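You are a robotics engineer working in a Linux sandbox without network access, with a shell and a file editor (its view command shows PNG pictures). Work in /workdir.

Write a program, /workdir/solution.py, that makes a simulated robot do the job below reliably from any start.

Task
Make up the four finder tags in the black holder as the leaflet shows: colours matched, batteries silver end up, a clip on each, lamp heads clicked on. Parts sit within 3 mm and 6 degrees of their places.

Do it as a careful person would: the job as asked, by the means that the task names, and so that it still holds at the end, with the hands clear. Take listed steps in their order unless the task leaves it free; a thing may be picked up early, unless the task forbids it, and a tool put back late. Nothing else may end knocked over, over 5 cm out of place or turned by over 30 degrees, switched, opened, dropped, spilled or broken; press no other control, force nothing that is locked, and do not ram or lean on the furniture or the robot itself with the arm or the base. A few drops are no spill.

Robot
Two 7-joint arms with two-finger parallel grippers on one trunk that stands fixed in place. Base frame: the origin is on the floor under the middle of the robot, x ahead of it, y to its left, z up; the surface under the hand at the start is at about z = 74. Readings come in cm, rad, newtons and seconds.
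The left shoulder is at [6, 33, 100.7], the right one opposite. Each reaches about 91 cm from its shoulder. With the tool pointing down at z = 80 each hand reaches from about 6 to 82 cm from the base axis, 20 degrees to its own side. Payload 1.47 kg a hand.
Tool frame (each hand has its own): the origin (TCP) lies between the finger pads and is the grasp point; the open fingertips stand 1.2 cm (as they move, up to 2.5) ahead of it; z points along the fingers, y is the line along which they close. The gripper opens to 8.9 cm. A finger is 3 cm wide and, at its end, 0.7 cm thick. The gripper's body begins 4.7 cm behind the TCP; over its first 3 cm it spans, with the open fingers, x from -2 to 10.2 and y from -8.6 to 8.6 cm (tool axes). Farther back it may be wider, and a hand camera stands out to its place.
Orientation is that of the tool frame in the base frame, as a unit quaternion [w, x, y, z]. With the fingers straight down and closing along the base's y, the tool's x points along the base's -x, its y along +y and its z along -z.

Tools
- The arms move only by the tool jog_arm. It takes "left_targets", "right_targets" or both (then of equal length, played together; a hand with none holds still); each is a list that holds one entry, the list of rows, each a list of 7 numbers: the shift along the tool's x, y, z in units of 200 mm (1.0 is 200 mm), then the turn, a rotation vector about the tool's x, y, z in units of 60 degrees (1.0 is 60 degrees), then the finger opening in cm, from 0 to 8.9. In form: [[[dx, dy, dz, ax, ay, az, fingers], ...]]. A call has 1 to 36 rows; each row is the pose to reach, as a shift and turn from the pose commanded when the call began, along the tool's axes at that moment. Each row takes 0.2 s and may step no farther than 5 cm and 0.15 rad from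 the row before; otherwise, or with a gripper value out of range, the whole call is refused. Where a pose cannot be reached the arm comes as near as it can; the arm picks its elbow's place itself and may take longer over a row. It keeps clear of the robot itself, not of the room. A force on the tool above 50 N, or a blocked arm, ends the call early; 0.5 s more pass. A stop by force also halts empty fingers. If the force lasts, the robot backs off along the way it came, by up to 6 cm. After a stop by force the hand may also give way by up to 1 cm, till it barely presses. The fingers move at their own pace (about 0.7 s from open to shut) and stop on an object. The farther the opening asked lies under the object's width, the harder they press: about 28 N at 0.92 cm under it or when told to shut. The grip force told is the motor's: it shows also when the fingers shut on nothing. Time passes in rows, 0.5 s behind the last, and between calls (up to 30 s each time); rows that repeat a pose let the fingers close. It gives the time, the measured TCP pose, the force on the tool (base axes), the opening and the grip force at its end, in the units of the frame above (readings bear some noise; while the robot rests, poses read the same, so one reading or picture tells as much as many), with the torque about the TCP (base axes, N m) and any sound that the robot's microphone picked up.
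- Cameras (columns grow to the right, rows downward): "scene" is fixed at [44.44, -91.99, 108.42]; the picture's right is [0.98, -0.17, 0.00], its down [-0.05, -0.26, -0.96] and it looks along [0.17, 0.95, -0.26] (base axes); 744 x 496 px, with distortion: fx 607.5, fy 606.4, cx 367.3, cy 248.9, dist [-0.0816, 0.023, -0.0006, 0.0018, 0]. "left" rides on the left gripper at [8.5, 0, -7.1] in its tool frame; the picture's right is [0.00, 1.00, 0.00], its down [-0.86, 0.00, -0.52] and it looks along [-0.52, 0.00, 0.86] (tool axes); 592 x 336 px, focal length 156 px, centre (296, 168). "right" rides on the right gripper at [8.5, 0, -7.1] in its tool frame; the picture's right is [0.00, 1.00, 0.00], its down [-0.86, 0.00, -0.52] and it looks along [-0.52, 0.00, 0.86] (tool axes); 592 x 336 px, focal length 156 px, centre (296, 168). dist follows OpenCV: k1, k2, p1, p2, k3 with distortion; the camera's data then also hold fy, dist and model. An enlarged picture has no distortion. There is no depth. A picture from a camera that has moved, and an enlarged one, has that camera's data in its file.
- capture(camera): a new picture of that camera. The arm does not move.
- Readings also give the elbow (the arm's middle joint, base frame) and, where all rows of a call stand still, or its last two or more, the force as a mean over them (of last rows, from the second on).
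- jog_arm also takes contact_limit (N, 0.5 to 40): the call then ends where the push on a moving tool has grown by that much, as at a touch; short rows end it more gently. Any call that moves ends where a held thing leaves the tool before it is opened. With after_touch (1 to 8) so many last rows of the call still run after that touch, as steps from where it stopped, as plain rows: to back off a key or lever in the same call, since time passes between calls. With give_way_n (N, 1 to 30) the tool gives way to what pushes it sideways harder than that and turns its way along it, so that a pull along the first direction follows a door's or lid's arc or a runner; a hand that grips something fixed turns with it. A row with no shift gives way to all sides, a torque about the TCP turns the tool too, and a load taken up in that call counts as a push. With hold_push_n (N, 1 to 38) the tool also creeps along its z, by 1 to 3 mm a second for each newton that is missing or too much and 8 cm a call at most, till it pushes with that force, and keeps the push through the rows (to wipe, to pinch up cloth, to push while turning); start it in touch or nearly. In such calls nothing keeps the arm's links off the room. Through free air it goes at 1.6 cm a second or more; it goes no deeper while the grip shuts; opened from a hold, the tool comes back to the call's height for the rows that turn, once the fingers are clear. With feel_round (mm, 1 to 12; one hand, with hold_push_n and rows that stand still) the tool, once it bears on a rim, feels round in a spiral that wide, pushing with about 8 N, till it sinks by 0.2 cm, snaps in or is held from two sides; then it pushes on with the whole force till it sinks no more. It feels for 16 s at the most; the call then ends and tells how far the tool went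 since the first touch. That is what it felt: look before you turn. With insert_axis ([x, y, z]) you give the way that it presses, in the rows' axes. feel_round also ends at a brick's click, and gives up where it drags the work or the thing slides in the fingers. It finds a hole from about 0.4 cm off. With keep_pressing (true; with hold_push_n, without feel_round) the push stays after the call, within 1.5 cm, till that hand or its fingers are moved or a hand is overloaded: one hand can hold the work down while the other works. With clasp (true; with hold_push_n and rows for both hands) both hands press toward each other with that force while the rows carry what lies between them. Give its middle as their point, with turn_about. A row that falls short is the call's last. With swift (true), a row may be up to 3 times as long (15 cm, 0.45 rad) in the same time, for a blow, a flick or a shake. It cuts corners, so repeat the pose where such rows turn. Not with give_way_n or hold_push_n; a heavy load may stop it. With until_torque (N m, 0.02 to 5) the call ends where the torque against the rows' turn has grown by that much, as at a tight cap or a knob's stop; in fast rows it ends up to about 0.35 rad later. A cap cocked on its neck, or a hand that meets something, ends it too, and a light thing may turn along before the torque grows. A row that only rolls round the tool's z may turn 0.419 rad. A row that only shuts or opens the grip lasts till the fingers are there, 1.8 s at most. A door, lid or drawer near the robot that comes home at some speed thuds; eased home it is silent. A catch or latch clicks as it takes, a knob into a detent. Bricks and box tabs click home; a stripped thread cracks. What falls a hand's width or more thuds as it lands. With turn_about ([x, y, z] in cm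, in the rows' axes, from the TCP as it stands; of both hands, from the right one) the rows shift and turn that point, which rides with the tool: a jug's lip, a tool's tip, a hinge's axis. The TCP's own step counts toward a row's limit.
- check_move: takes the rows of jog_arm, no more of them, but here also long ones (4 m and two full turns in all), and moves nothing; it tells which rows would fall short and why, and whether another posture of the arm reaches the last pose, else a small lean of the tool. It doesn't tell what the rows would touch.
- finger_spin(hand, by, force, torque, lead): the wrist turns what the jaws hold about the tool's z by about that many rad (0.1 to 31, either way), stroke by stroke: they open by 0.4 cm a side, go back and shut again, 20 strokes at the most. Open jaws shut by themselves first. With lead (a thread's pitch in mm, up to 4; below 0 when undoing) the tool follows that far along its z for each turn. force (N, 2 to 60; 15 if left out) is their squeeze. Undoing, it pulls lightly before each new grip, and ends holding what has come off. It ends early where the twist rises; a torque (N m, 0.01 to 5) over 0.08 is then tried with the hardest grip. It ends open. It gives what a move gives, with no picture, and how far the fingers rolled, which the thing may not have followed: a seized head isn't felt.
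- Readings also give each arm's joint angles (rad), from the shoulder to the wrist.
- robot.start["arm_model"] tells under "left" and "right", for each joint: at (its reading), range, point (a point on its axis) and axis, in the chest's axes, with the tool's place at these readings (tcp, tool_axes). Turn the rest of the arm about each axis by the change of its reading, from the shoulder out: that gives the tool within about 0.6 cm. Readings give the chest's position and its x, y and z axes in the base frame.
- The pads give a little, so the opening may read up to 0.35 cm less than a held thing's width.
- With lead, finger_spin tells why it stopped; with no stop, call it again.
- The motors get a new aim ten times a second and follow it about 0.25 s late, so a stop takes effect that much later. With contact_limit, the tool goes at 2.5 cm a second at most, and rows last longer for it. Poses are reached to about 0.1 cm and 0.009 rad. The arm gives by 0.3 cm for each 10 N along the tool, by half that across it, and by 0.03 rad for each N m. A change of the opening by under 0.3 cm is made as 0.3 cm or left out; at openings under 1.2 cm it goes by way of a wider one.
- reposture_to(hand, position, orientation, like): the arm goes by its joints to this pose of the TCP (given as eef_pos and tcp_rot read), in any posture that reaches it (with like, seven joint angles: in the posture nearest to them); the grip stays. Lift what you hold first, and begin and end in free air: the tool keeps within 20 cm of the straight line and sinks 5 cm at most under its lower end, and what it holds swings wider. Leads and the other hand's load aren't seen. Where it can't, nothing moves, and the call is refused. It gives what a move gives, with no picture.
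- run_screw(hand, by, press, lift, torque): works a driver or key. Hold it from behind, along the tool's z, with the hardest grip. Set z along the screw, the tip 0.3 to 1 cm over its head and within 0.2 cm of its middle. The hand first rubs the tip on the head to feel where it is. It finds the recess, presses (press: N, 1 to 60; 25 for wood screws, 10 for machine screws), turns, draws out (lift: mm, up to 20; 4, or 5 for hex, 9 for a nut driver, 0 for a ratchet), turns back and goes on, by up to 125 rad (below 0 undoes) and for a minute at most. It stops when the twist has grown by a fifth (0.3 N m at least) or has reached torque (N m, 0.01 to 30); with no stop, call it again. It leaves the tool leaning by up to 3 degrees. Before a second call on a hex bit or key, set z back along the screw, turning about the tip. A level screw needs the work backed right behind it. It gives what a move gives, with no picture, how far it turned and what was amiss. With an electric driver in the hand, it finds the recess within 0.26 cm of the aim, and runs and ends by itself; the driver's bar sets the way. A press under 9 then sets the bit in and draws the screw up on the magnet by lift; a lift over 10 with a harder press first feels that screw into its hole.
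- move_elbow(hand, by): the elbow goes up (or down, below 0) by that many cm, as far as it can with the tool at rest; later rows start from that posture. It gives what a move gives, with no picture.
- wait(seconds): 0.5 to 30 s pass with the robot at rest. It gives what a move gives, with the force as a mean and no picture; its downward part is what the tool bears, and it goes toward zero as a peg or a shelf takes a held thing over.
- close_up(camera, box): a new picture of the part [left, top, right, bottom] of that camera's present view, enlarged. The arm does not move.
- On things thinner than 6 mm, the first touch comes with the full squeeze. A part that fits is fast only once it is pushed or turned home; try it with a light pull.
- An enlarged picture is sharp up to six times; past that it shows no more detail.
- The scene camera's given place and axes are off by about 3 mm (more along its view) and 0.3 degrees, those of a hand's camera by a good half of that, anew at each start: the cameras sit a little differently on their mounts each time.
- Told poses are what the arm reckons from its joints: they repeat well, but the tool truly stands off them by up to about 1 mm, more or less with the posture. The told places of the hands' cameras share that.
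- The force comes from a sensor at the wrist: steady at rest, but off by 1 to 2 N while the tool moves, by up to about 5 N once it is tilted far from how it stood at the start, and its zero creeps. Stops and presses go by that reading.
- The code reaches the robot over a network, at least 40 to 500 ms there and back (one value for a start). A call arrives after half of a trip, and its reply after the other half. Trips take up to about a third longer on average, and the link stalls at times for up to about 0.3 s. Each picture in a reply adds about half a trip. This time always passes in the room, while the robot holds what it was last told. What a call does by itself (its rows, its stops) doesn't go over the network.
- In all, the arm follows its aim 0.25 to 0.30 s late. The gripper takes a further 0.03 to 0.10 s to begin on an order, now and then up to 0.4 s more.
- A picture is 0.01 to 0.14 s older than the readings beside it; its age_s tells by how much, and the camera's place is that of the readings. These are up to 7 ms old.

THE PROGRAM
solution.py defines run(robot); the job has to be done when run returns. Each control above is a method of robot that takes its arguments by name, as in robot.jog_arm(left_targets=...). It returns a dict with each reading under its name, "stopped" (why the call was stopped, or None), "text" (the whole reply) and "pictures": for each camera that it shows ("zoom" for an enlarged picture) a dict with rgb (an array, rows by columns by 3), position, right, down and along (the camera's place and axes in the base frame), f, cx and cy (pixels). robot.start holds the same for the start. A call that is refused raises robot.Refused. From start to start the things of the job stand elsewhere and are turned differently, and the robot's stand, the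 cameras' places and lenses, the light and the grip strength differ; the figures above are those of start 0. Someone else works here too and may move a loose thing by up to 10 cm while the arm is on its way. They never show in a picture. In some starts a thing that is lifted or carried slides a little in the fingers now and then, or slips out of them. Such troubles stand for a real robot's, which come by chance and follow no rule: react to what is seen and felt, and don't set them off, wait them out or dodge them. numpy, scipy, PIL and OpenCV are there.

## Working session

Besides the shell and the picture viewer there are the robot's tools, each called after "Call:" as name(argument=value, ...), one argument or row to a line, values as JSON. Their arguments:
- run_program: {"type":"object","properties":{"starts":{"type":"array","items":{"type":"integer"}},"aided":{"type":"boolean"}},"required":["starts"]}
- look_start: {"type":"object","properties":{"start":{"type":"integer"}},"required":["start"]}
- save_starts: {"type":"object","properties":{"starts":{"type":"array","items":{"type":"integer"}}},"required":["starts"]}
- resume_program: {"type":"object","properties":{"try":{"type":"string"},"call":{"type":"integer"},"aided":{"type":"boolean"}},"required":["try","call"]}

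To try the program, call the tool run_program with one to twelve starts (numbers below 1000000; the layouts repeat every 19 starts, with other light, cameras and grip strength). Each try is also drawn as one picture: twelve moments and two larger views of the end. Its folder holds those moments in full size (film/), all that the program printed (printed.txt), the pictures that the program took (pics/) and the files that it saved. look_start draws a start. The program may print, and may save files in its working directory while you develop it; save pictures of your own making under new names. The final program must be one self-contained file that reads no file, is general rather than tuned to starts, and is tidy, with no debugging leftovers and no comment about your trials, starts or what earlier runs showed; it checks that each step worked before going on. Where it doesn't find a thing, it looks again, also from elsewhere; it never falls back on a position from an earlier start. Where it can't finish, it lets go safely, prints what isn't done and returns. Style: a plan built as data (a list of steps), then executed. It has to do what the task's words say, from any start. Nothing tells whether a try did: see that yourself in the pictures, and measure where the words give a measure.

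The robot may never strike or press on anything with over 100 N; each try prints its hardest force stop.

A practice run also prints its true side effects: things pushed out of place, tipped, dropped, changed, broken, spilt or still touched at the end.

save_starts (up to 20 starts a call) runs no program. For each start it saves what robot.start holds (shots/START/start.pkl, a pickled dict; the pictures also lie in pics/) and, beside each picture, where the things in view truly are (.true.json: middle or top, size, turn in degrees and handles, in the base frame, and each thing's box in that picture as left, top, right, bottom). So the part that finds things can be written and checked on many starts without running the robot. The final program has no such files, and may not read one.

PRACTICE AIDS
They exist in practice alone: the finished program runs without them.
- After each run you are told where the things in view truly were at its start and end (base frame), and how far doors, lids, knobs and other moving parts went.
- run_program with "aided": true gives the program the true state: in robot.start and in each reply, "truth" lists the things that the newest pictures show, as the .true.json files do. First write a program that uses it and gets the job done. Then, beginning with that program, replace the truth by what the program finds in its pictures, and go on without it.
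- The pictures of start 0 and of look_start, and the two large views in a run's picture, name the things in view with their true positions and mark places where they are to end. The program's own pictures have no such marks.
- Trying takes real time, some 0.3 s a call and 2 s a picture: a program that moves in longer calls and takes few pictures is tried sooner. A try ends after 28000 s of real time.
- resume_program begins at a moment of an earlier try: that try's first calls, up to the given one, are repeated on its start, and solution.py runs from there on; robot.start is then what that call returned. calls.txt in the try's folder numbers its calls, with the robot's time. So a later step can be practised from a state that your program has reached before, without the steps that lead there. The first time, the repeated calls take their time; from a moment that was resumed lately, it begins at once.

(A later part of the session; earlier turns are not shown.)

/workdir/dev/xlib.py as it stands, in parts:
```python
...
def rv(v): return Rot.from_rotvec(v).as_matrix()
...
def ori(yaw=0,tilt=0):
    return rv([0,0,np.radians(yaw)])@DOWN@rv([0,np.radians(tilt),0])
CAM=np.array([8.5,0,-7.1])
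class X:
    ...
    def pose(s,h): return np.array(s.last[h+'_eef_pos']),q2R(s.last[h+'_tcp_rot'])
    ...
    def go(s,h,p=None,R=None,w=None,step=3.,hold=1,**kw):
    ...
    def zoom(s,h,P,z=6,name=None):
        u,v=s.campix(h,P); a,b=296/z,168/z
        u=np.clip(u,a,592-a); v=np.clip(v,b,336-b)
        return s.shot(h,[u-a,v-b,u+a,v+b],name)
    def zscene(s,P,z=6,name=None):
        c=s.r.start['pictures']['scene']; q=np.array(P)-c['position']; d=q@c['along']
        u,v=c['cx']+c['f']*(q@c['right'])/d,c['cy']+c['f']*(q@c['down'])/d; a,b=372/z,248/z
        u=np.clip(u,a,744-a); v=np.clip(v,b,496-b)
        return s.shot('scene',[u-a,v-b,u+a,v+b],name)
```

```bash
cd /workdir; d=$(ls -d runs/* | tail -1); cat $d/printed.txt | cut -c1-900; ls $d/pics; head -5 $d/calls.txt | cut -c1-300
```

```text
go right [ 50. -12.  92.] err [ 0.02 -0.05  0.01] [0. 0. 0.] F [-0.3, 0.1, -0.1] w 8.88 q [-0.096, 0.126, 0.559, 2.051, -0.08, 0.986, -2.639] stop None [] t 1.8 rt 1.0
time: 1.8
left_eef_pos: [45.05, 32.64, 105.94]
left_tcp_rot: [0.0, 0.0, 1.0, 0.0]
left_contact_force: [-0.1, 0.0, 0.0]
left_ft_torque: [0.01, -0.01, 0.0]
left_opening: 8.88
left_grip_force: 0.1
left_joint angles: [-0.972, -0.463, 0.789, 2.07, 0.326, 1.419, 2.852]
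left_elbow: [3.58, 22.81, 128.6]
right_eef_pos: [50.02, -12.05, 92.01]
right_tcp_rot: [0.0, 0.0, 1.0, 0.0]
right_contact_force: [-0.3, 0.1, -0.1]
right_ft_torque: [-0.01, -0.03, 0.0]
right_opening: 8.88
right_grip_force: 0.1
right_joint angles: [-0.096, 0.126, 0.559, 2.051, -0.08, 0.986, -2.639]
right_elbow: [14.31, -30.99, 129.2]
right joints allow a turn about the tool's z of: [5.76, -0.349]
chest position: [0.01, 0.0, 100.71]
chest axes: [[1.0, 0.0, 0.0], [0.0, 1.0, 0.0], [0.0, 0.0, 1.0]]
['stopped', 'text', 'time', 'left_eef_pos', 'left_tcp_rot', 'left_contact_force', 'left_ft_torque', 'left_opening', 'left_grip_force', 'left_joint angles', 'left_elbow', 'right_eef_pos', 'right_tcp_rot', 'right_contact_force', 'right_ft_torque', 'right_opening', 'right_grip_force', 'right_joint angles', 'right_elbow', "right joints allow a turn about the tool's z of", 'chest position', 'chest axes', 'truth', 'pictures']
shot wide right (336, 592, 3) 156.0 rt 0.8
shot grip_a scene (500, 744, 3) 1211.9 rt 1.5
go right [ 50. -12.  92.] err [ 0.05 -0.12  0.02] [ 0.23 -0.12 -0.11] F [0.0, 0.2, 0.1] w 8.88 q [-0.632, 1.662, 2.044, 1.932, -1.484, 2.039, -3.061] stop None [] t 5.8 rt 2.1
shot grip_b scene (500, 744, 3) 1211.9 rt 1.2
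go right [ 50. -12.  92.] err [ 0.01 -0.1   0.01] [ 0.07 -0.09 -0.11] F [0.1, -0.2, -0.3] w 2.57 q [-0.63, 1.656, 2.04, 1.932, -1.482, 2.039, -3.06] stop None [] t 8.1 rt 1.4
shot grip_c scene (500, 744, 3) 1523.9 rt 0.9
shot wide26 right (336, 592, 3) 156.0 rt 0.6
go right [ 50. -12.  92.] err [ 0.02 -0.07 -0.02] [-0.25 -0.07  0.08] F [-0.1, 0.2, -0.3] w 2.57 q [-0.649, 1.606, 2.005, 1.93, -1.447, 1.993, -1.497] stop None [] t 12.1 rt 1.6
shot grip_d scene (500, 744, 3) 1212.4 rt 1.2
go right [48. -1. 84.] err [ 0.    0.   -0.04] [-0.11  0.34  0.  ] F [0.0, 0.0, -0.2] w 8.88 q [-0.408, 1.676, 1.843, 1.859, -1.592, 1.864, -1.707] stop None [] t 14.2 rt 1.7
shot wide2 right (336, 592, 3) 156.0 rt 0.6
shot clip1 right (336, 592, 3) 623.9 rt 0.6
shot head1 right (336, 592, 3) 623.9 rt 0.6
0.5612893104553223 time: 15.9
left_eef_pos: [45.05, 32.62, 105.94]
left_tcp_rot: [0.0, 0.0, 1.0, 0.0]
left_contact_force: [0.1, 0.0, -0.1]
left_mean force: [0.11, 0.02, -0.05]
left_ft_torque: [-0.01, 0.03, 0.0]
left_opening: 8.88
left_grip_force: 0.1
left_joint angles: [-0.972, -0.463, 0.789, 2.07, 0.326, 1.419, 2.852]
left_elbow: [3.58, 22.81, 128.6]
right_eef_pos: [48.0, -1.01, 83.96]
right_tcp_rot: [-0.003, 0.0, 1.0, -0.001]
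right_contact_force: [0.0, 0.0, -0.1]
right_mean force: [0.04, -0.02, -0.12]
right_ft_torque: [0.01, 0.01, 0.0]
right_opening: 8.84
right_grip_force: 0.1
right_joint angles: [-0.408, 1.676, 1.843, 1.861, -1.592, 1.864, -1.707]
right_elbow: [34.9, -39.99, 99.0]
chest position: [0.01, 0.0, 100.71]
chest axes: [[1.0, 0.0, 0.0], [0.0, 1.0, 0.0], [0.0, 0.0, 1.0]]
0.4717140197753906 {'stopped': None, 'text': 'right hand would fall short: row 3 (row 3: the arm is stretched; short by 38.4 cm and 0.0 rad; no clear posture reaches the last pose from here)', 'right hand would fall short': 'row 3 (row 3: the arm is stretched; short by 38.4 cm and 0.0 rad; no clear posture reaches the last pose from here)', 'truth': [{'name': 'tag barrel', 'centre': [46.8, 45.6, 77.2], 'size': [2.2, 2.2, 6.4], 'yaw': -162.0, 'tilt': 0, 'foot_top_z': [74.0, 80.4]}, {'name': 'battery', 'centre': [51.1, 28.3, 76.7], 'size': [1.0, 1.0, 4.4], 'yaw': -90.0, 'tilt': 0, 'foot_top_z': [74.5, 78.9]}, {'name': 'parcel clip', 'centre': [35.6, 24.0, 74.4], 'size': [2.6, 2.9, 3.1], 'yaw': 35.0, 'tilt': 42, 'foot_top_z': [72.2, 76.5]}, {'name': 'tag barrel', 'centre': [64.0, 29.1, 77.2], 'size': [2.2, 2.2, 6.4], 'yaw': -164.0, 'tilt': 0, 'foot_top_z': [74.0, 80.4]}, {'name': 'battery',
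000_left.json
000_left.png
000_right.json
000_right.png
000_scene.json
000_scene.png
002_right.json
002_right.png
003_zoom.json
003_zoom.png
006_zoom.json
006_zoom.png
008_zoom.json
008_zoom.png
009_right.json
009_right.png
012_zoom.json
012_zoom.png
014_right.json
014_right.png
015_zoom.json
015_zoom.png
016_zoom.json
016_zoom.png
1 1.8 s jog_arm
2 1.9 s capture
3 2.2 s close_up
4 5.8 s jog_arm
5 5.8 s close_up
```

```bash
cd /workdir; cat > dev/mont.py <<'EOF'
import sys
from PIL import Image, ImageDraw
def mont(files,out,cols=2,scale=1.0,crop=None):
    ims=[Image.open(f).convert('RGB') for f in files]
    if crop: ims=[i.crop(crop) for i in ims]
    ims=[i.resize((int(i.width*scale),int(i.height*scale)),Image.LANCZOS) for i in ims]
    w=max(i.width for i in ims); h=max(i.height for i in ims)
    W=Image.new('RGB',(w*cols,h*((len(ims)+cols-1)//cols)))
    for k,(i,f) in enumerate(zip(ims,files)):
        ImageDraw.Draw(i).text((3,3),f.split('/')[-1][:-4],fill=(255,255,0))
        W.paste(i,((k%cols)*w,(k//cols)*h))
    W.save(out)
if __name__=='__main__':
    mont(sys.argv[4:],sys.argv[1],int(sys.argv[2]),float(sys.argv[3]))
EOF
d=runs/003_start13; python3 dev/mont.py tmp/a.png 2 1 $d/grip_?.png; python3 dev/mont.py tmp/b.png 2 1.2 $d/wide26.png $d/wide2.png $d/clip1.png $d/head1.png
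```

```text
(no output)
```

View /workdir/tmp/a.png

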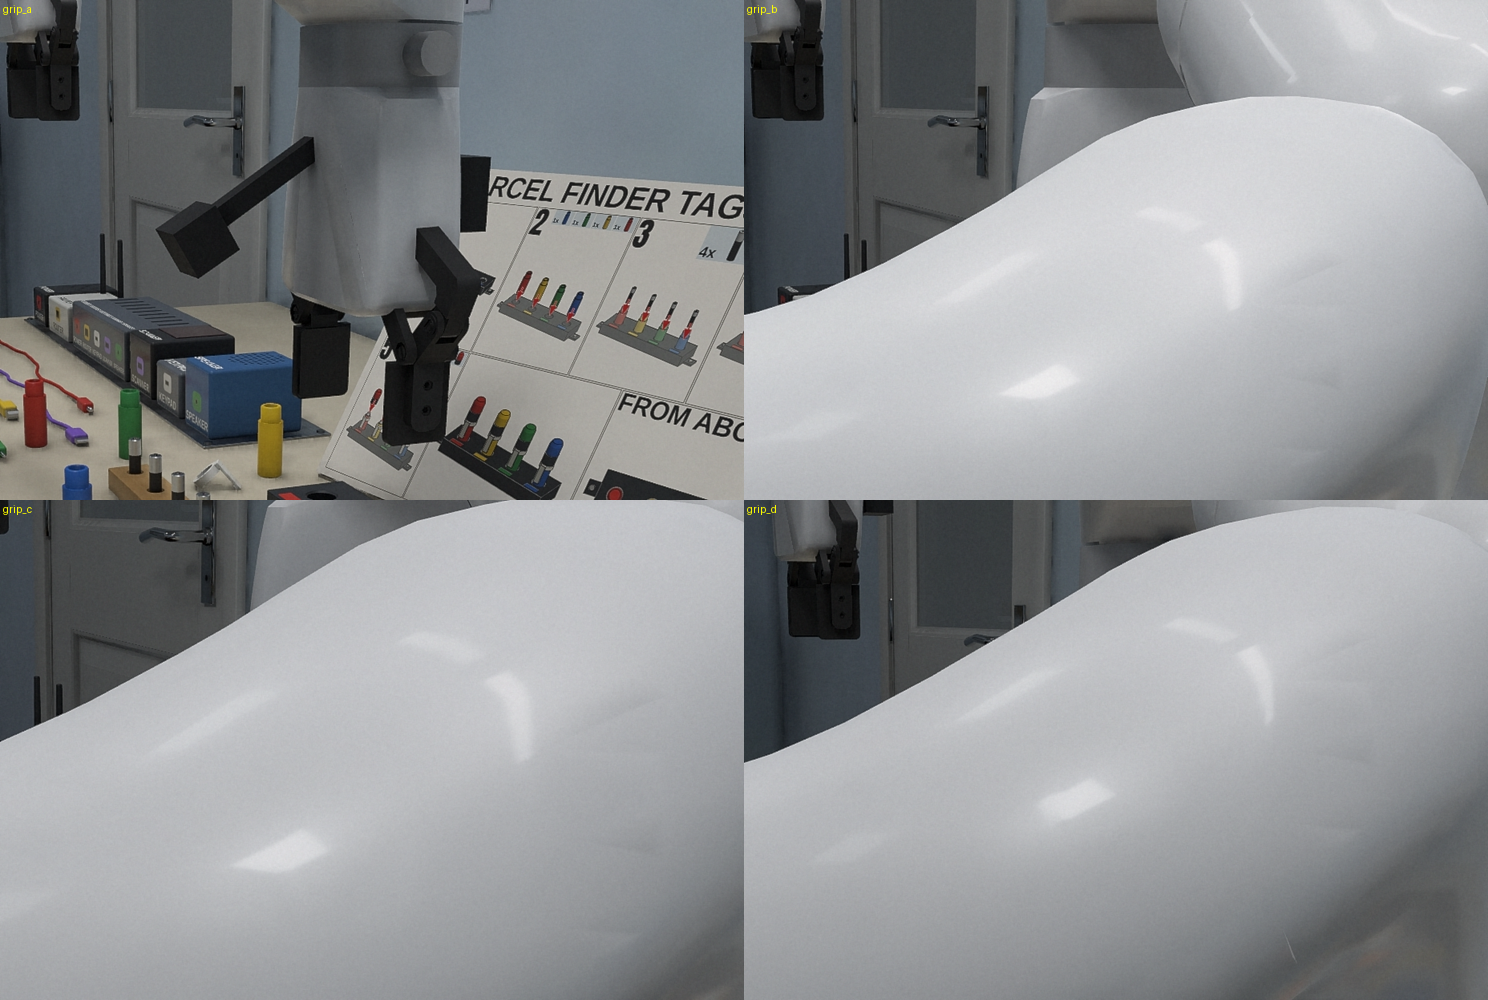

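View /workdir/tmp/b.png

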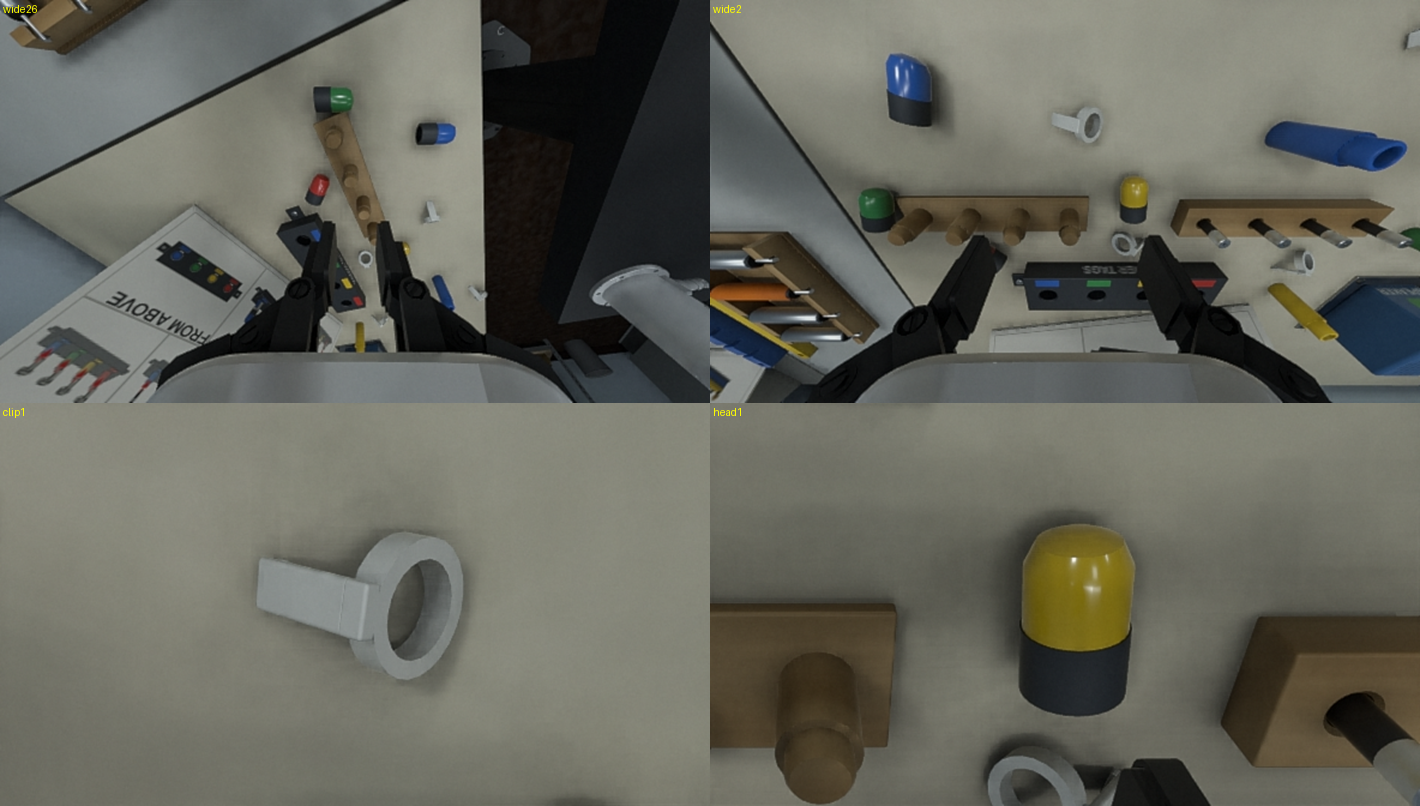

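```bash
cd /workdir; cat >> dev/xlib.py <<'EOF'
class Kin:
    def __init__(s,start,h):
        m=start['arm_model'][h]; C=np.array(start['chest axes']).T; o=np.array(start['chest position'])
        s.q0=np.array(m['at']); s.pt=np.array(m['point'])@C.T+o; s.ax=np.array(m['axis'])@C.T; s.ax/=np.linalg.norm(s.ax,axis=1)[:,None]
        s.p0=C@np.array(m['tcp'])+o; s.R0=Rot.from_matrix(C@np.array(m['tool_axes']).T).as_matrix(); s.rng=np.array(m['range'])
    def fk(s,q):
        R=np.eye(3); t=np.zeros(3); A=[];P=[]
        for i in range(7):
            A.append(R@s.ax[i]); P.append(R@s.pt[i]+t)
            Ri=rv(s.ax[i]*(q[i]-s.q0[i])); t=t+R@(s.pt[i]-Ri@s.pt[i]); R=R@Ri
        p=R@s.p0+t; A=np.array(A);P=np.array(P)
        return p,R@s.R0,np.vstack([np.cross(A,p-P).T/30,A.T])
    def ik(s,p,R,q=None):
        q=np.array([0,0,0,1.5,0,1.2,0.] if q is None else q,float)
        for k in range(100):
            a,B,J=s.fk(q); e=np.r_[(p-a)/30,Rot.from_matrix(R@B.T).as_rotvec()]
            if np.linalg.norm(e)<1e-4: break
            J=J*np.array([1,1,.05,1,1,1,1])
            d=J.T@np.linalg.solve(J@J.T+1e-3*np.eye(6),e)*np.array([1,1,.05,1,1,1,1]); q=q+d*min(1,.3/np.abs(d).max())
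        return q
def repost(x,h,p,R):
    K=Kin(x.r.start,h); q=K.ik(np.array(p,float),R); t=time.time()
    qq=Rot.from_matrix(R).as_quat()
    x.last=x.r.reposture_to(hand=h,position=[float(a) for a in p],orientation=[float(a) for a in (qq[3],*qq[:3])],like=[float(a) for a in q])
    print('repost',np.round(q,2),x.last[h+'_joint angles'],x.last[h+'_eef_pos'],x.last['time'],'rt %.1f'%(time.time()-t))
    x.cmd[h]=(np.array(p,float),R)
def aim(P,yaw,tilt,d,off=0.):
    R=ori(yaw,tilt); u=np.array([-8.5,0,9.6+off]); u/=np.linalg.norm(u)
    return np.array(P)-R@(CAM+u*d),R
EOF
cat > dev/e2.py <<'EOF'
def run(robot):
    x=X(robot); h='right'
    print(np.round(ori(180,30),2))
    repost(x,h,[50,-12,100],ori(180))
    x.go(h,[44,-8,90],ori(160),w=2.6,hold=3)
    x.zscene([46,-8,97],2,'gripx')
    x.go(h,[44,-8,90],ori(250))
    x.zscene([44,-8,97],2,'gripy26')
    x.go(h,w=8.9,hold=4)
    x.zscene([44,-8,97],2,'gripy89')
    x.go(h,w=4.5,hold=4)
    x.zscene([44,-8,97],2,'gripy45')
    x.zscene([44,-8,90],5,'gripy45z')
    x.go(h,[44,-5,82],ori(180))
    for w in (8.9,4.5,2.0):
        x.go(h,w=w,hold=5)
        p,R=x.pose(h)
        for sg in (-1,1): x.zoom(h,p+R@[0,sg*w/2,1],4,'fing_%d_%d'%(w*10,sg))
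    x.go(h,w=8.9,hold=4)
    T={'clip':[41.9,-0.1,75.1],'head':[39.6,-12.2,75.3],'barrel':[42.9,17.2,78],'batt':[51.1,12.7,77.5],'hole':[61,-0,76.4],'peg':[51,-8,77]}
    for n,P in T.items():
        for k,(yaw,tilt) in enumerate([(180,-41),(180,0),(240,-10),(120,-10)]):
            d={'barrel':19,'batt':18}.get(n,19)
            if n in('barrel','batt') and k: yaw+=30
            p,R=aim(P,yaw,tilt,d,3)
            x.go(h,p,R)
            x.zoom(h,P,4 if n in ('barrel','hole','peg') else 6,'%s%d'%(n,k))
        x.go(h,p+[0,0,5])
EOF
cat dev/xlib.py dev/e2.py > solution.py; python3 -c "
exec(open('dev/xlib.py').read())
for y,t in [(180,-41),(180,0),(240,-10)]:
  p,R=aim([0,0,75],y,t,19,3); print(p,R[:,2],p+R@CAM)
"
```

```text
[ 7.27986004e+00 -8.91525729e-16  8.01344316e+01] [-6.56059029e-01  8.03440590e-17 -7.54709580e-01] [ 1.83529106e+01 -2.24758332e-15  7.99163679e+01]
[ 2.12568988e+00 -2.60321931e-16  8.36510226e+01] [ 0.  0. -1.] [ 1.06256899e+01 -1.30127171e-15  9.07510226e+01]
[ 1.7978151   3.11390709 83.150472  ] [-0.08682409 -0.15038373 -0.98480775] [ 6.59969908 11.43101412 88.66659754]
```

```bash
cd /workdir; sed -i 's/(180,-41),(180,0),(240,-10),(120,-10)/(180,35),(180,0),(235,-8),(125,-8)/' dev/e2.py; sed -i 's/\[51,-8,77\]/[51,-7.5,77]/' dev/e2.py; cat dev/xlib.py dev/e2.py > solution.py
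```

```text
(no output)
```

Call:
run_program(
  starts=[13],
)

```text
start 13: the program ran to its end; ended at 103 s after 75 calls; force stops 0; side effects: none; picture: runs/004_start13/film.png
truly, at the start (base frame, cm): tag barrel middle [46.8, 45.6, 77.2], turned -162.0 degrees; battery middle [51.1, 28.3, 76.7], turned -90.0 degrees; parcel clip middle [35.6, 24.0, 74.4], turned 35.0 degrees; tag barrel middle [64.0, 29.1, 77.2], turned -164.0 degrees; battery middle [51.1, 23.1, 76.7], turned -90.0 degrees; parcel clip middle [58.2, 27.3, 74.4], turned 61.0 degrees; tag barrel middle [54.1, 38.6, 77.2], turned 95.0 degrees; battery middle [51.1, 17.9, 76.7], turned -90.0 degrees; parcel clip middle [41.9, -0.1, 74.4], turned -7.0 degrees; tag barrel middle [42.9, 17.2, 77.2], turned -76.0 degrees; battery middle [51.1, 12.7, 76.7], turned -90.0 degrees; parcel clip middle [54.6, 6.4, 74.4], turned 170.0 degrees; lamp head middle [56.2, -10.4, 75.3], turned -136.0 degrees; lamp head middle [48.5, 5.5, 75.3], turned -173.0 degrees; lamp head middle [49.7, -19.8, 75.3], turned 160.0 degrees; lamp head middle [39.6, -12.2, 75.3], turned 160.0 degrees
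truly, at the end (base frame, cm): tag barrel middle [46.8, 45.6, 77.2], turned -162.0 degrees; battery middle [51.1, 28.3, 76.7], turned -90.0 degrees; parcel clip middle [35.6, 24.0, 74.4], turned 35.0 degrees; tag barrel middle [64.0, 29.1, 77.2], turned -164.0 degrees; battery middle [51.1, 23.1, 76.7], turned -90.0 degrees; parcel clip middle [58.2, 27.3, 74.4], turned 61.0 degrees; tag barrel middle [54.1, 38.6, 77.2], turned 95.0 degrees; battery middle [51.1, 17.9, 76.7], turned -90.0 degrees; parcel clip middle [41.9, -0.1, 74.4], turned -7.0 degrees; tag barrel middle [42.9, 17.2, 77.2], turned -76.0 degrees; battery middle [51.1, 12.7, 76.7], turned -90.0 degrees; parcel clip middle [54.6, 6.4, 74.4], turned 170.0 degrees; lamp head middle [56.2, -10.4, 75.3], turned -136.0 degrees; lamp head middle [48.5, 5.5, 75.3], turned -173.0 degrees; lamp head middle [49.7, -19.8, 75.3], turned 160.0 degrees; lamp head middle [39.6, -12.2, 75.3], turned 160.0 degrees
[0.541, 0.377, 0.19, 1.963, 0.101, 0.681, 1.73] stop None [] t 76.5 rt 1.5
shot batt3 right (336, 592, 3) 935.5 rt 0.8
go right [53.49 11.58 90.03] err [-6.86 -6.24 -0.37] [  4.8   -3.04 -37.75] F [0.0, 0.2, 0.3] w 8.88 q [0.536, 0.283, 0.194, 1.937, 0.11, 0.798, 1.737] stop None [] t 78.0 rt 0.6
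go right [57.78  0.   84.71] err [-14.43  -6.02  -1.36] [  5.    -3.02 -37.58] F [0.2, 1.3, -1.1] w 8.88 q [0.801, 0.164, 0.038, 2.344, -1.007, 0.771, 2.325] stop None [] t 80.2 rt 0.9
shot hole0 right (336, 592, 3) 623.9 rt 0.5
go right [63.13 -0.   85.05] err [-15.54  -9.32  -1.21] [  4.55  -3.03 -37.46] F [-0.4, 0.3, 0.2] w 8.88 q [0.442, 0.162, 0.073, 2.274, 0.003, 0.613, 1.166] stop None [] t 82.1 rt 0.8
shot hole1 right (336, 592, 3) 623.9 rt 0.7
go right [62.9   2.71 84.67] err [-13.83  -9.79  -0.96] [  4.9   -2.97 -37.74] F [-0.3, 0.2, -0.3] w 8.88 q [0.34, 0.309, 0.195, 2.042, -0.016, 0.834, 0.234] stop None [] t 84.7 rt 1.1
shot hole2 right (336, 592, 3) 623.9 rt 0.5
go right [62.9  -2.71 84.67] err [-17.19  -8.59  -1.47] [  4.97  -3.26 -37.72] F [-0.3, 0.2, 0.2] w 8.88 q [0.424, 0.075, 0.044, 2.438, 0.304, 0.476, 1.824] stop None [] t 88.7 rt 1.7
shot hole3 right (336, 592, 3) 623.9 rt 0.7
go right [62.9  -2.71 89.67] err [-17.5   -8.96  -1.51] [  4.87  -3.2  -37.72] F [-0.5, 0.2, 0.1] w 8.88 q [0.415, -0.049, 0.035, 2.412, 0.25, 0.628, 1.873] stop None [] t 90.1 rt 0.5
go right [47.78 -7.5  85.31] err [-16.94   1.64  -2.25] [  5.03  -3.02 -37.69] F [0.2, 1.2, -1.1] w 8.88 q [0.632, -0.01, 0.499, 2.557, -0.874, 0.878, 2.492] stop None [] t 93.0 rt 1.1
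shot peg0 right (336, 592, 3) 623.9 rt 0.6
go right [53.13 -7.5  85.65] err [-18.06  -1.64  -2.12] [  4.67  -3.15 -37.82] F [-0.4, 0.1, -0.2] w 8.88 q [0.599, -0.138, 0.093, 2.648, 0.016, 0.536, 1.337] stop None [] t 95.0 rt 0.7
shot peg1 right (336, 592, 3) 623.9 rt 0.8
go right [52.9  -4.79 85.27] err [-16.37  -2.06  -1.93] [  4.91  -3.23 -37.73] F [-0.4, -0.3, 0.1] w 8.88 q [0.639, 0.016, 0.051, 2.443, 0.073, 0.714, 0.33] stop None [] t 97.7 rt 1.1
shot peg2 right (336, 592, 3) 623.9 rt 0.5
go right [ 52.9  -10.21  85.27] err [-19.68  -0.87  -2.41] [  5.03  -3.15 -37.8 ] F [-0.4, 0.0, 0.0] w 8.88 q [0.496, -0.246, 0.18, 2.81, 0.387, 0.407, 1.944] stop None [] t 101.6 rt 1.6
shot peg3 right (336, 592, 3) 623.9 rt 0.8
go right [ 52.9  -10.21  90.27] err [-20.02  -1.23  -2.44] [  5.03  -3.15 -37.8 ] F [-0.3, -0.1, 0.4] w 8.88 q [0.506, -0.422, 0.134, 2.779, 0.297, 0.611, 2.018] stop None [] t 103.0 rt 0.5
```

```bash
cd /workdir; d=$(ls -d runs/* | tail -1); grep -v shot $d/printed.txt | cut -c1-220; python3 dev/mont.py tmp/a.png 3 0.8 $d/grip*.png; python3 dev/mont.py tmp/b.png 4 0.75 $d/{clip,head,barrel,batt,hole,peg}?.png; python3 dev/mont.py tmp/c.png 3 0.8 $d/fing*.png
```

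```text
[[ 0.87 -0.    0.5 ]
 [-0.   -1.   -0.  ]
 [ 0.5   0.   -0.87]]
repost [ 0.44  0.04  0.    1.9  -0.    1.2   0.45] [0.206, 0.04, 0.244, 1.901, -0.012, 1.201, 0.456] [49.98, -12.03, 99.96] 4.1 rt 1.7
go right [44. -8. 90.] err [ 0.   -0.02  0.02] [ 0.04  0.23 -0.15] F [0.1, 0.1, 0.2] w 2.61 q [0.279, 0.037, 0.304, 2.203, -0.01, 0.909, 0.939] stop None [] t 6.3 rt 0.9
go right [44. -8. 90.] err [-0.01 -0.02  0.01] [ 0.09  0.07 -0.04] F [0.1, 0.2, -0.1] w 2.61 q [0.253, 0.035, 0.33, 2.206, -0.01, 0.904, -0.632] stop None [] t 10.0 rt 1.5
go right [44. -8. 90.] err [-0.01 -0.02  0.01] [ 0.09  0.07 -0.04] F [0.0, 0.2, 0.0] w 8.88 q [0.253, 0.035, 0.33, 2.206, -0.01, 0.904, -0.632] stop None [] t 12.3 rt 0.8
go right [44. -8. 90.] err [-0.01 -0.02  0.01] [ 0.09  0.07 -0.04] F [0.0, 0.2, -0.1] w 4.49 q [0.253, 0.035, 0.33, 2.206, -0.01, 0.904, -0.632] stop None [] t 14.7 rt 0.8
go right [44. -5. 82.] err [0.   0.01 0.  ] [-0.11 -0.23 -0.23] F [-0.1, 0.1, 0.1] w 4.49 q [0.389, 0.236, 0.25, 2.22, -0.096, 0.695, 0.709] stop None [] t 18.1 rt 1.2
go right [44. -5. 82.] err [-0.01  0.01  0.  ] [-0.11 -0.23 -0.11] F [-0.2, 0.1, 0.0] w 8.88 q [0.389, 0.234, 0.251, 2.22, -0.096, 0.695, 0.709] stop None [] t 20.3 rt 1.0
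go right [44. -5. 82.] err [-0.01  0.01  0.  ] [-0.11 -0.23 -0.11] F [-0.2, 0.1, 0.1] w 4.52 q [0.389, 0.234, 0.251, 2.22, -0.096, 0.695, 0.709] stop None [] t 22.9 rt 0.9
go right [44. -5. 82.] err [-0.01  0.01  0.  ] [-0.11 -0.23 -0.11] F [-0.1, 0.1, -0.1] w 2.01 q [0.389, 0.234, 0.251, 2.22, -0.096, 0.695, 0.709] stop None [] t 25.5 rt 0.9
go right [44. -5. 82.] err [-0.01  0.01  0.  ] [-0.11 -0.23 -0.11] F [0.0, 0.1, 0.0] w 8.88 q [0.389, 0.234, 0.251, 2.22, -0.096, 0.695, 0.709] stop None [] t 28.1 rt 1.0
go right [38.68 -0.1  83.41] err [ 0.   -0.04 -0.02] [-0.   -0.02  0.  ] F [0.4, 0.9, -0.7] w 8.88 q [0.733, 0.089, 0.159, 2.461, -1.241, 0.503, 1.984] stop None [] t 29.9 rt 0.7
go right [44.03 -0.1  83.75] err [0.07 0.   0.03] [-0.11  0.   -0.11] F [-0.5, 0.0, 0.1] w 8.88 q [0.457, 0.291, 0.267, 2.08, -0.11, 0.784, 0.792] stop None [] t 31.9 rt 0.8
go right [43.8   2.61 83.37] err [ 0.01  0.04 -0.  ] [-0.19 -0.07  0.1 ] F [-0.3, -0.2, -0.2] w 8.88 q [0.414, 0.454, 0.4, 1.852, -0.236, 1.021, -0.037] stop None [] t 34.5 rt 1.0
go right [43.8  -2.81 83.37] err [ 0.   -0.01  0.03] [0.04 0.12 0.08] F [0.0, 0.1, 0.5] w 8.88 q [0.468, 0.237, 0.162, 2.164, 0.152, 0.749, 1.473] stop None [] t 38.6 rt 1.7
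go right [43.8  -2.81 88.37] err [ 0.02 -0.01  0.03] [0.04 0.12 0.08] F [-0.6, 0.1, 0.1] w 8.88 q [0.463, 0.148, 0.162, 2.119, 0.152, 0.881, 1.485] stop None [] t 40.2 rt 0.6
go right [ 36.38 -12.2   83.61] err [0.02 0.   0.03] [-0.03 -0.17  0.11] F [0.0, 0.9, -0.6] w 8.88 q [0.284, -0.248, 0.346, 2.817, -1.393, 0.274, 1.955] stop None [] t 43.0 rt 1.1
go right [ 41.73 -12.2   83.95] err [0.02 0.   0.02] [0.   0.23 0.  ] F [-0.2, 0.2, -0.2] w 8.88 q [0.571, 0.021, -0.044, 2.423, 0.003, 0.703, 0.524] stop None [] t 45.0 rt 0.8
go right [41.5  -9.49 83.57] err [0.01 0.01 0.03] [ 0.07 -0.08  0.03] F [0.1, 0.1, -0.2] w 8.88 q [0.569, 0.141, 0.037, 2.257, -0.068, 0.874, -0.309] stop None [] t 47.6 rt 1.1
go right [ 41.5  -14.91  83.57] err [ 0.   -0.01  0.02] [-0.07 -0.07 -0.19] F [0.1, 0.0, 0.1] w 8.88 q [0.499, 0.0, -0.084, 2.456, 0.206, 0.723, 1.222] stop None [] t 51.6 rt 1.6
go right [ 41.5  -14.91  88.57] err [ 0.   -0.07  0.02] [-0.07 -0.08 -0.03] F [-0.4, 0.0, 0.0] w 8.88 q [0.49, -0.105, -0.08, 2.403, 0.166, 0.876, 1.264] stop None [] t 53.0 rt 0.5
go right [39.68 17.2  86.31] err [-0.06  0.08 -0.07] [ 0.11 -0.02  0.03] F [-0.1, 0.9, -0.8] w 8.88 q [1.033, 0.442, 0.101, 1.878, -0.925, 0.761, 1.791] stop None [] t 56.1 rt 1.2
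go right [44.74 18.26 86.65] err [-0.   -0.    0.02] [0.08 0.14 0.13] F [-0.2, 0.0, 0.2] w 8.88 q [0.632, 0.728, 0.419, 1.353, -0.3, 1.124, 0.56] stop None [] t 58.5 rt 1.0
go right [43.19 20.5  86.27] err [ 1.05 -1.54  0.26] [  4.99  -2.86 -37.75] F [-0.1, -0.1, -0.3] w 8.88 q [0.644, 0.791, 0.457, 1.251, -0.346, 1.22, 0.293] stop None [] t 60.0 rt 0.7
go right [45.9  15.8  86.27] err [-2.39 -2.23 -0.16] [  4.84  -2.93 -37.65] F [-0.6, 0.1, 0.4] w 8.88 q [0.702, 0.445, 0.18, 1.817, 0.056, 0.738, 1.908] stop None [] t 64.0 rt 1.7
go right [45.9  15.8  91.27] err [-2.76 -2.57 -0.14] [  4.95  -2.96 -37.66] F [-0.1, 0.0, 0.2] w 8.88 q [0.696, 0.361, 0.183, 1.787, 0.065, 0.85, 1.911] stop None [] t 65.3 rt 0.7
go right [47.9  12.7  84.81] err [-4.63 -2.69 -0.35] [  4.99  -2.94 -37.97] F [0.3, 1.3, -1.2] w 8.88 q [1.084, 0.506, -0.019, 1.803, -0.768, 1.009, 2.241] stop None [] t 67.5 rt 1.3
go right [52.46 13.48 85.32] err [-5.12 -5.7  -0.17] [  4.95  -3.15 -37.66] F [-0.3, 0.1, -0.5] w 8.88 q [0.539, 0.442, 0.271, 1.847, -0.178, 0.775, 1.035] stop None [] t 69.9 rt 1.0
go right [51.33 15.33 85.03] err [-3.77 -5.36 -0.05] [  4.9   -3.1  -37.62] F [-0.3, 0.3, -0.3] w 8.88 q [0.447, 0.627, 0.461, 1.571, -0.319, 1.061, 0.175] stop None [] t 72.5 rt 1.1
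go right [53.49 11.58 85.03] err [-6.45 -5.95 -0.36] [  4.8   -3.03 -37.91] F [-0.1, -0.2, 0.3] w 8.88 q [0.541, 0.377, 0.19, 1.963, 0.101, 0.681, 1.73] stop None [] t 76.5 rt 1.5
go right [53.49 11.58 90.03] err [-6.86 -6.24 -0.37] [  4.8   -3.04 -37.75] F [0.0, 0.2, 0.3] w 8.88 q [0.536, 0.283, 0.194, 1.937, 0.11, 0.798, 1.737] stop None [] t 78.0 rt 0.6
go right [57.78  0.   84.71] err [-14.43  -6.02  -1.36] [  5.    -3.02 -37.58] F [0.2, 1.3, -1.1] w 8.88 q [0.801, 0.164, 0.038, 2.344, -1.007, 0.771, 2.325] stop None [] t 80.2 rt 0.9
go right [63.13 -0.   85.05] err [-15.54  -9.32  -1.21] [  4.55  -3.03 -37.46] F [-0.4, 0.3, 0.2] w 8.88 q [0.442, 0.162, 0.073, 2.274, 0.003, 0.613, 1.166] stop None [] t 82.1 rt 0.8
go right [62.9   2.71 84.67] err [-13.83  -9.79  -0.96] [  4.9   -2.97 -37.74] F [-0.3, 0.2, -0.3] w 8.88 q [0.34, 0.309, 0.195, 2.042, -0.016, 0.834, 0.234] stop None [] t 84.7 rt 1.1
go right [62.9  -2.71 84.67] err [-17.19  -8.59  -1.47] [  4.97  -3.26 -37.72] F [-0.3, 0.2, 0.2] w 8.88 q [0.424, 0.075, 0.044, 2.438, 0.304, 0.476, 1.824] stop None [] t 88.7 rt 1.7
go right [62.9  -2.71 89.67] err [-17.5   -8.96  -1.51] [  4.87  -3.2  -37.72] F [-0.5, 0.2, 0.1] w 8.88 q [0.415, -0.049, 0.035, 2.412, 0.25, 0.628, 1.873] stop None [] t 90.1 rt 0.5
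go right [47.78 -7.5  85.31] err [-16.94   1.64  -2.25] [  5.03  -3.02 -37.69] F [0.2, 1.2, -1.1] w 8.88 q [0.632, -0.01, 0.499, 2.557, -0.874, 0.878, 2.492] stop None [] t 93.0 rt 1.1
go right [53.13 -7.5  85.65] err [-18.06  -1.64  -2.12] [  4.67  -3.15 -37.82] F [-0.4, 0.1, -0.2] w 8.88 q [0.599, -0.138, 0.093, 2.648, 0.016, 0.536, 1.337] stop None [] t 95.0 rt 0.7
go right [52.9  -4.79 85.27] err [-16.37  -2.06  -1.93] [  4.91  -3.23 -37.73] F [-0.4, -0.3, 0.1] w 8.88 q [0.639, 0.016, 0.051, 2.443, 0.073, 0.714, 0.33] stop None [] t 97.7 rt 1.1
go right [ 52.9  -10.21  85.27] err [-19.68  -0.87  -2.41] [  5.03  -3.15 -37.8 ] F [-0.4, 0.0, 0.0] w 8.88 q [0.496, -0.246, 0.18, 2.81, 0.387, 0.407, 1.944] stop None [] t 101.6 rt 1.6
go right [ 52.9  -10.21  90.27] err [-20.02  -1.23  -2.44] [  5.03  -3.15 -37.8 ] F [-0.3, -0.1, 0.4] w 8.88 q [0.506, -0.422, 0.134, 2.779, 0.297, 0.611, 2.018] stop None [] t 103.0 rt 0.5
```

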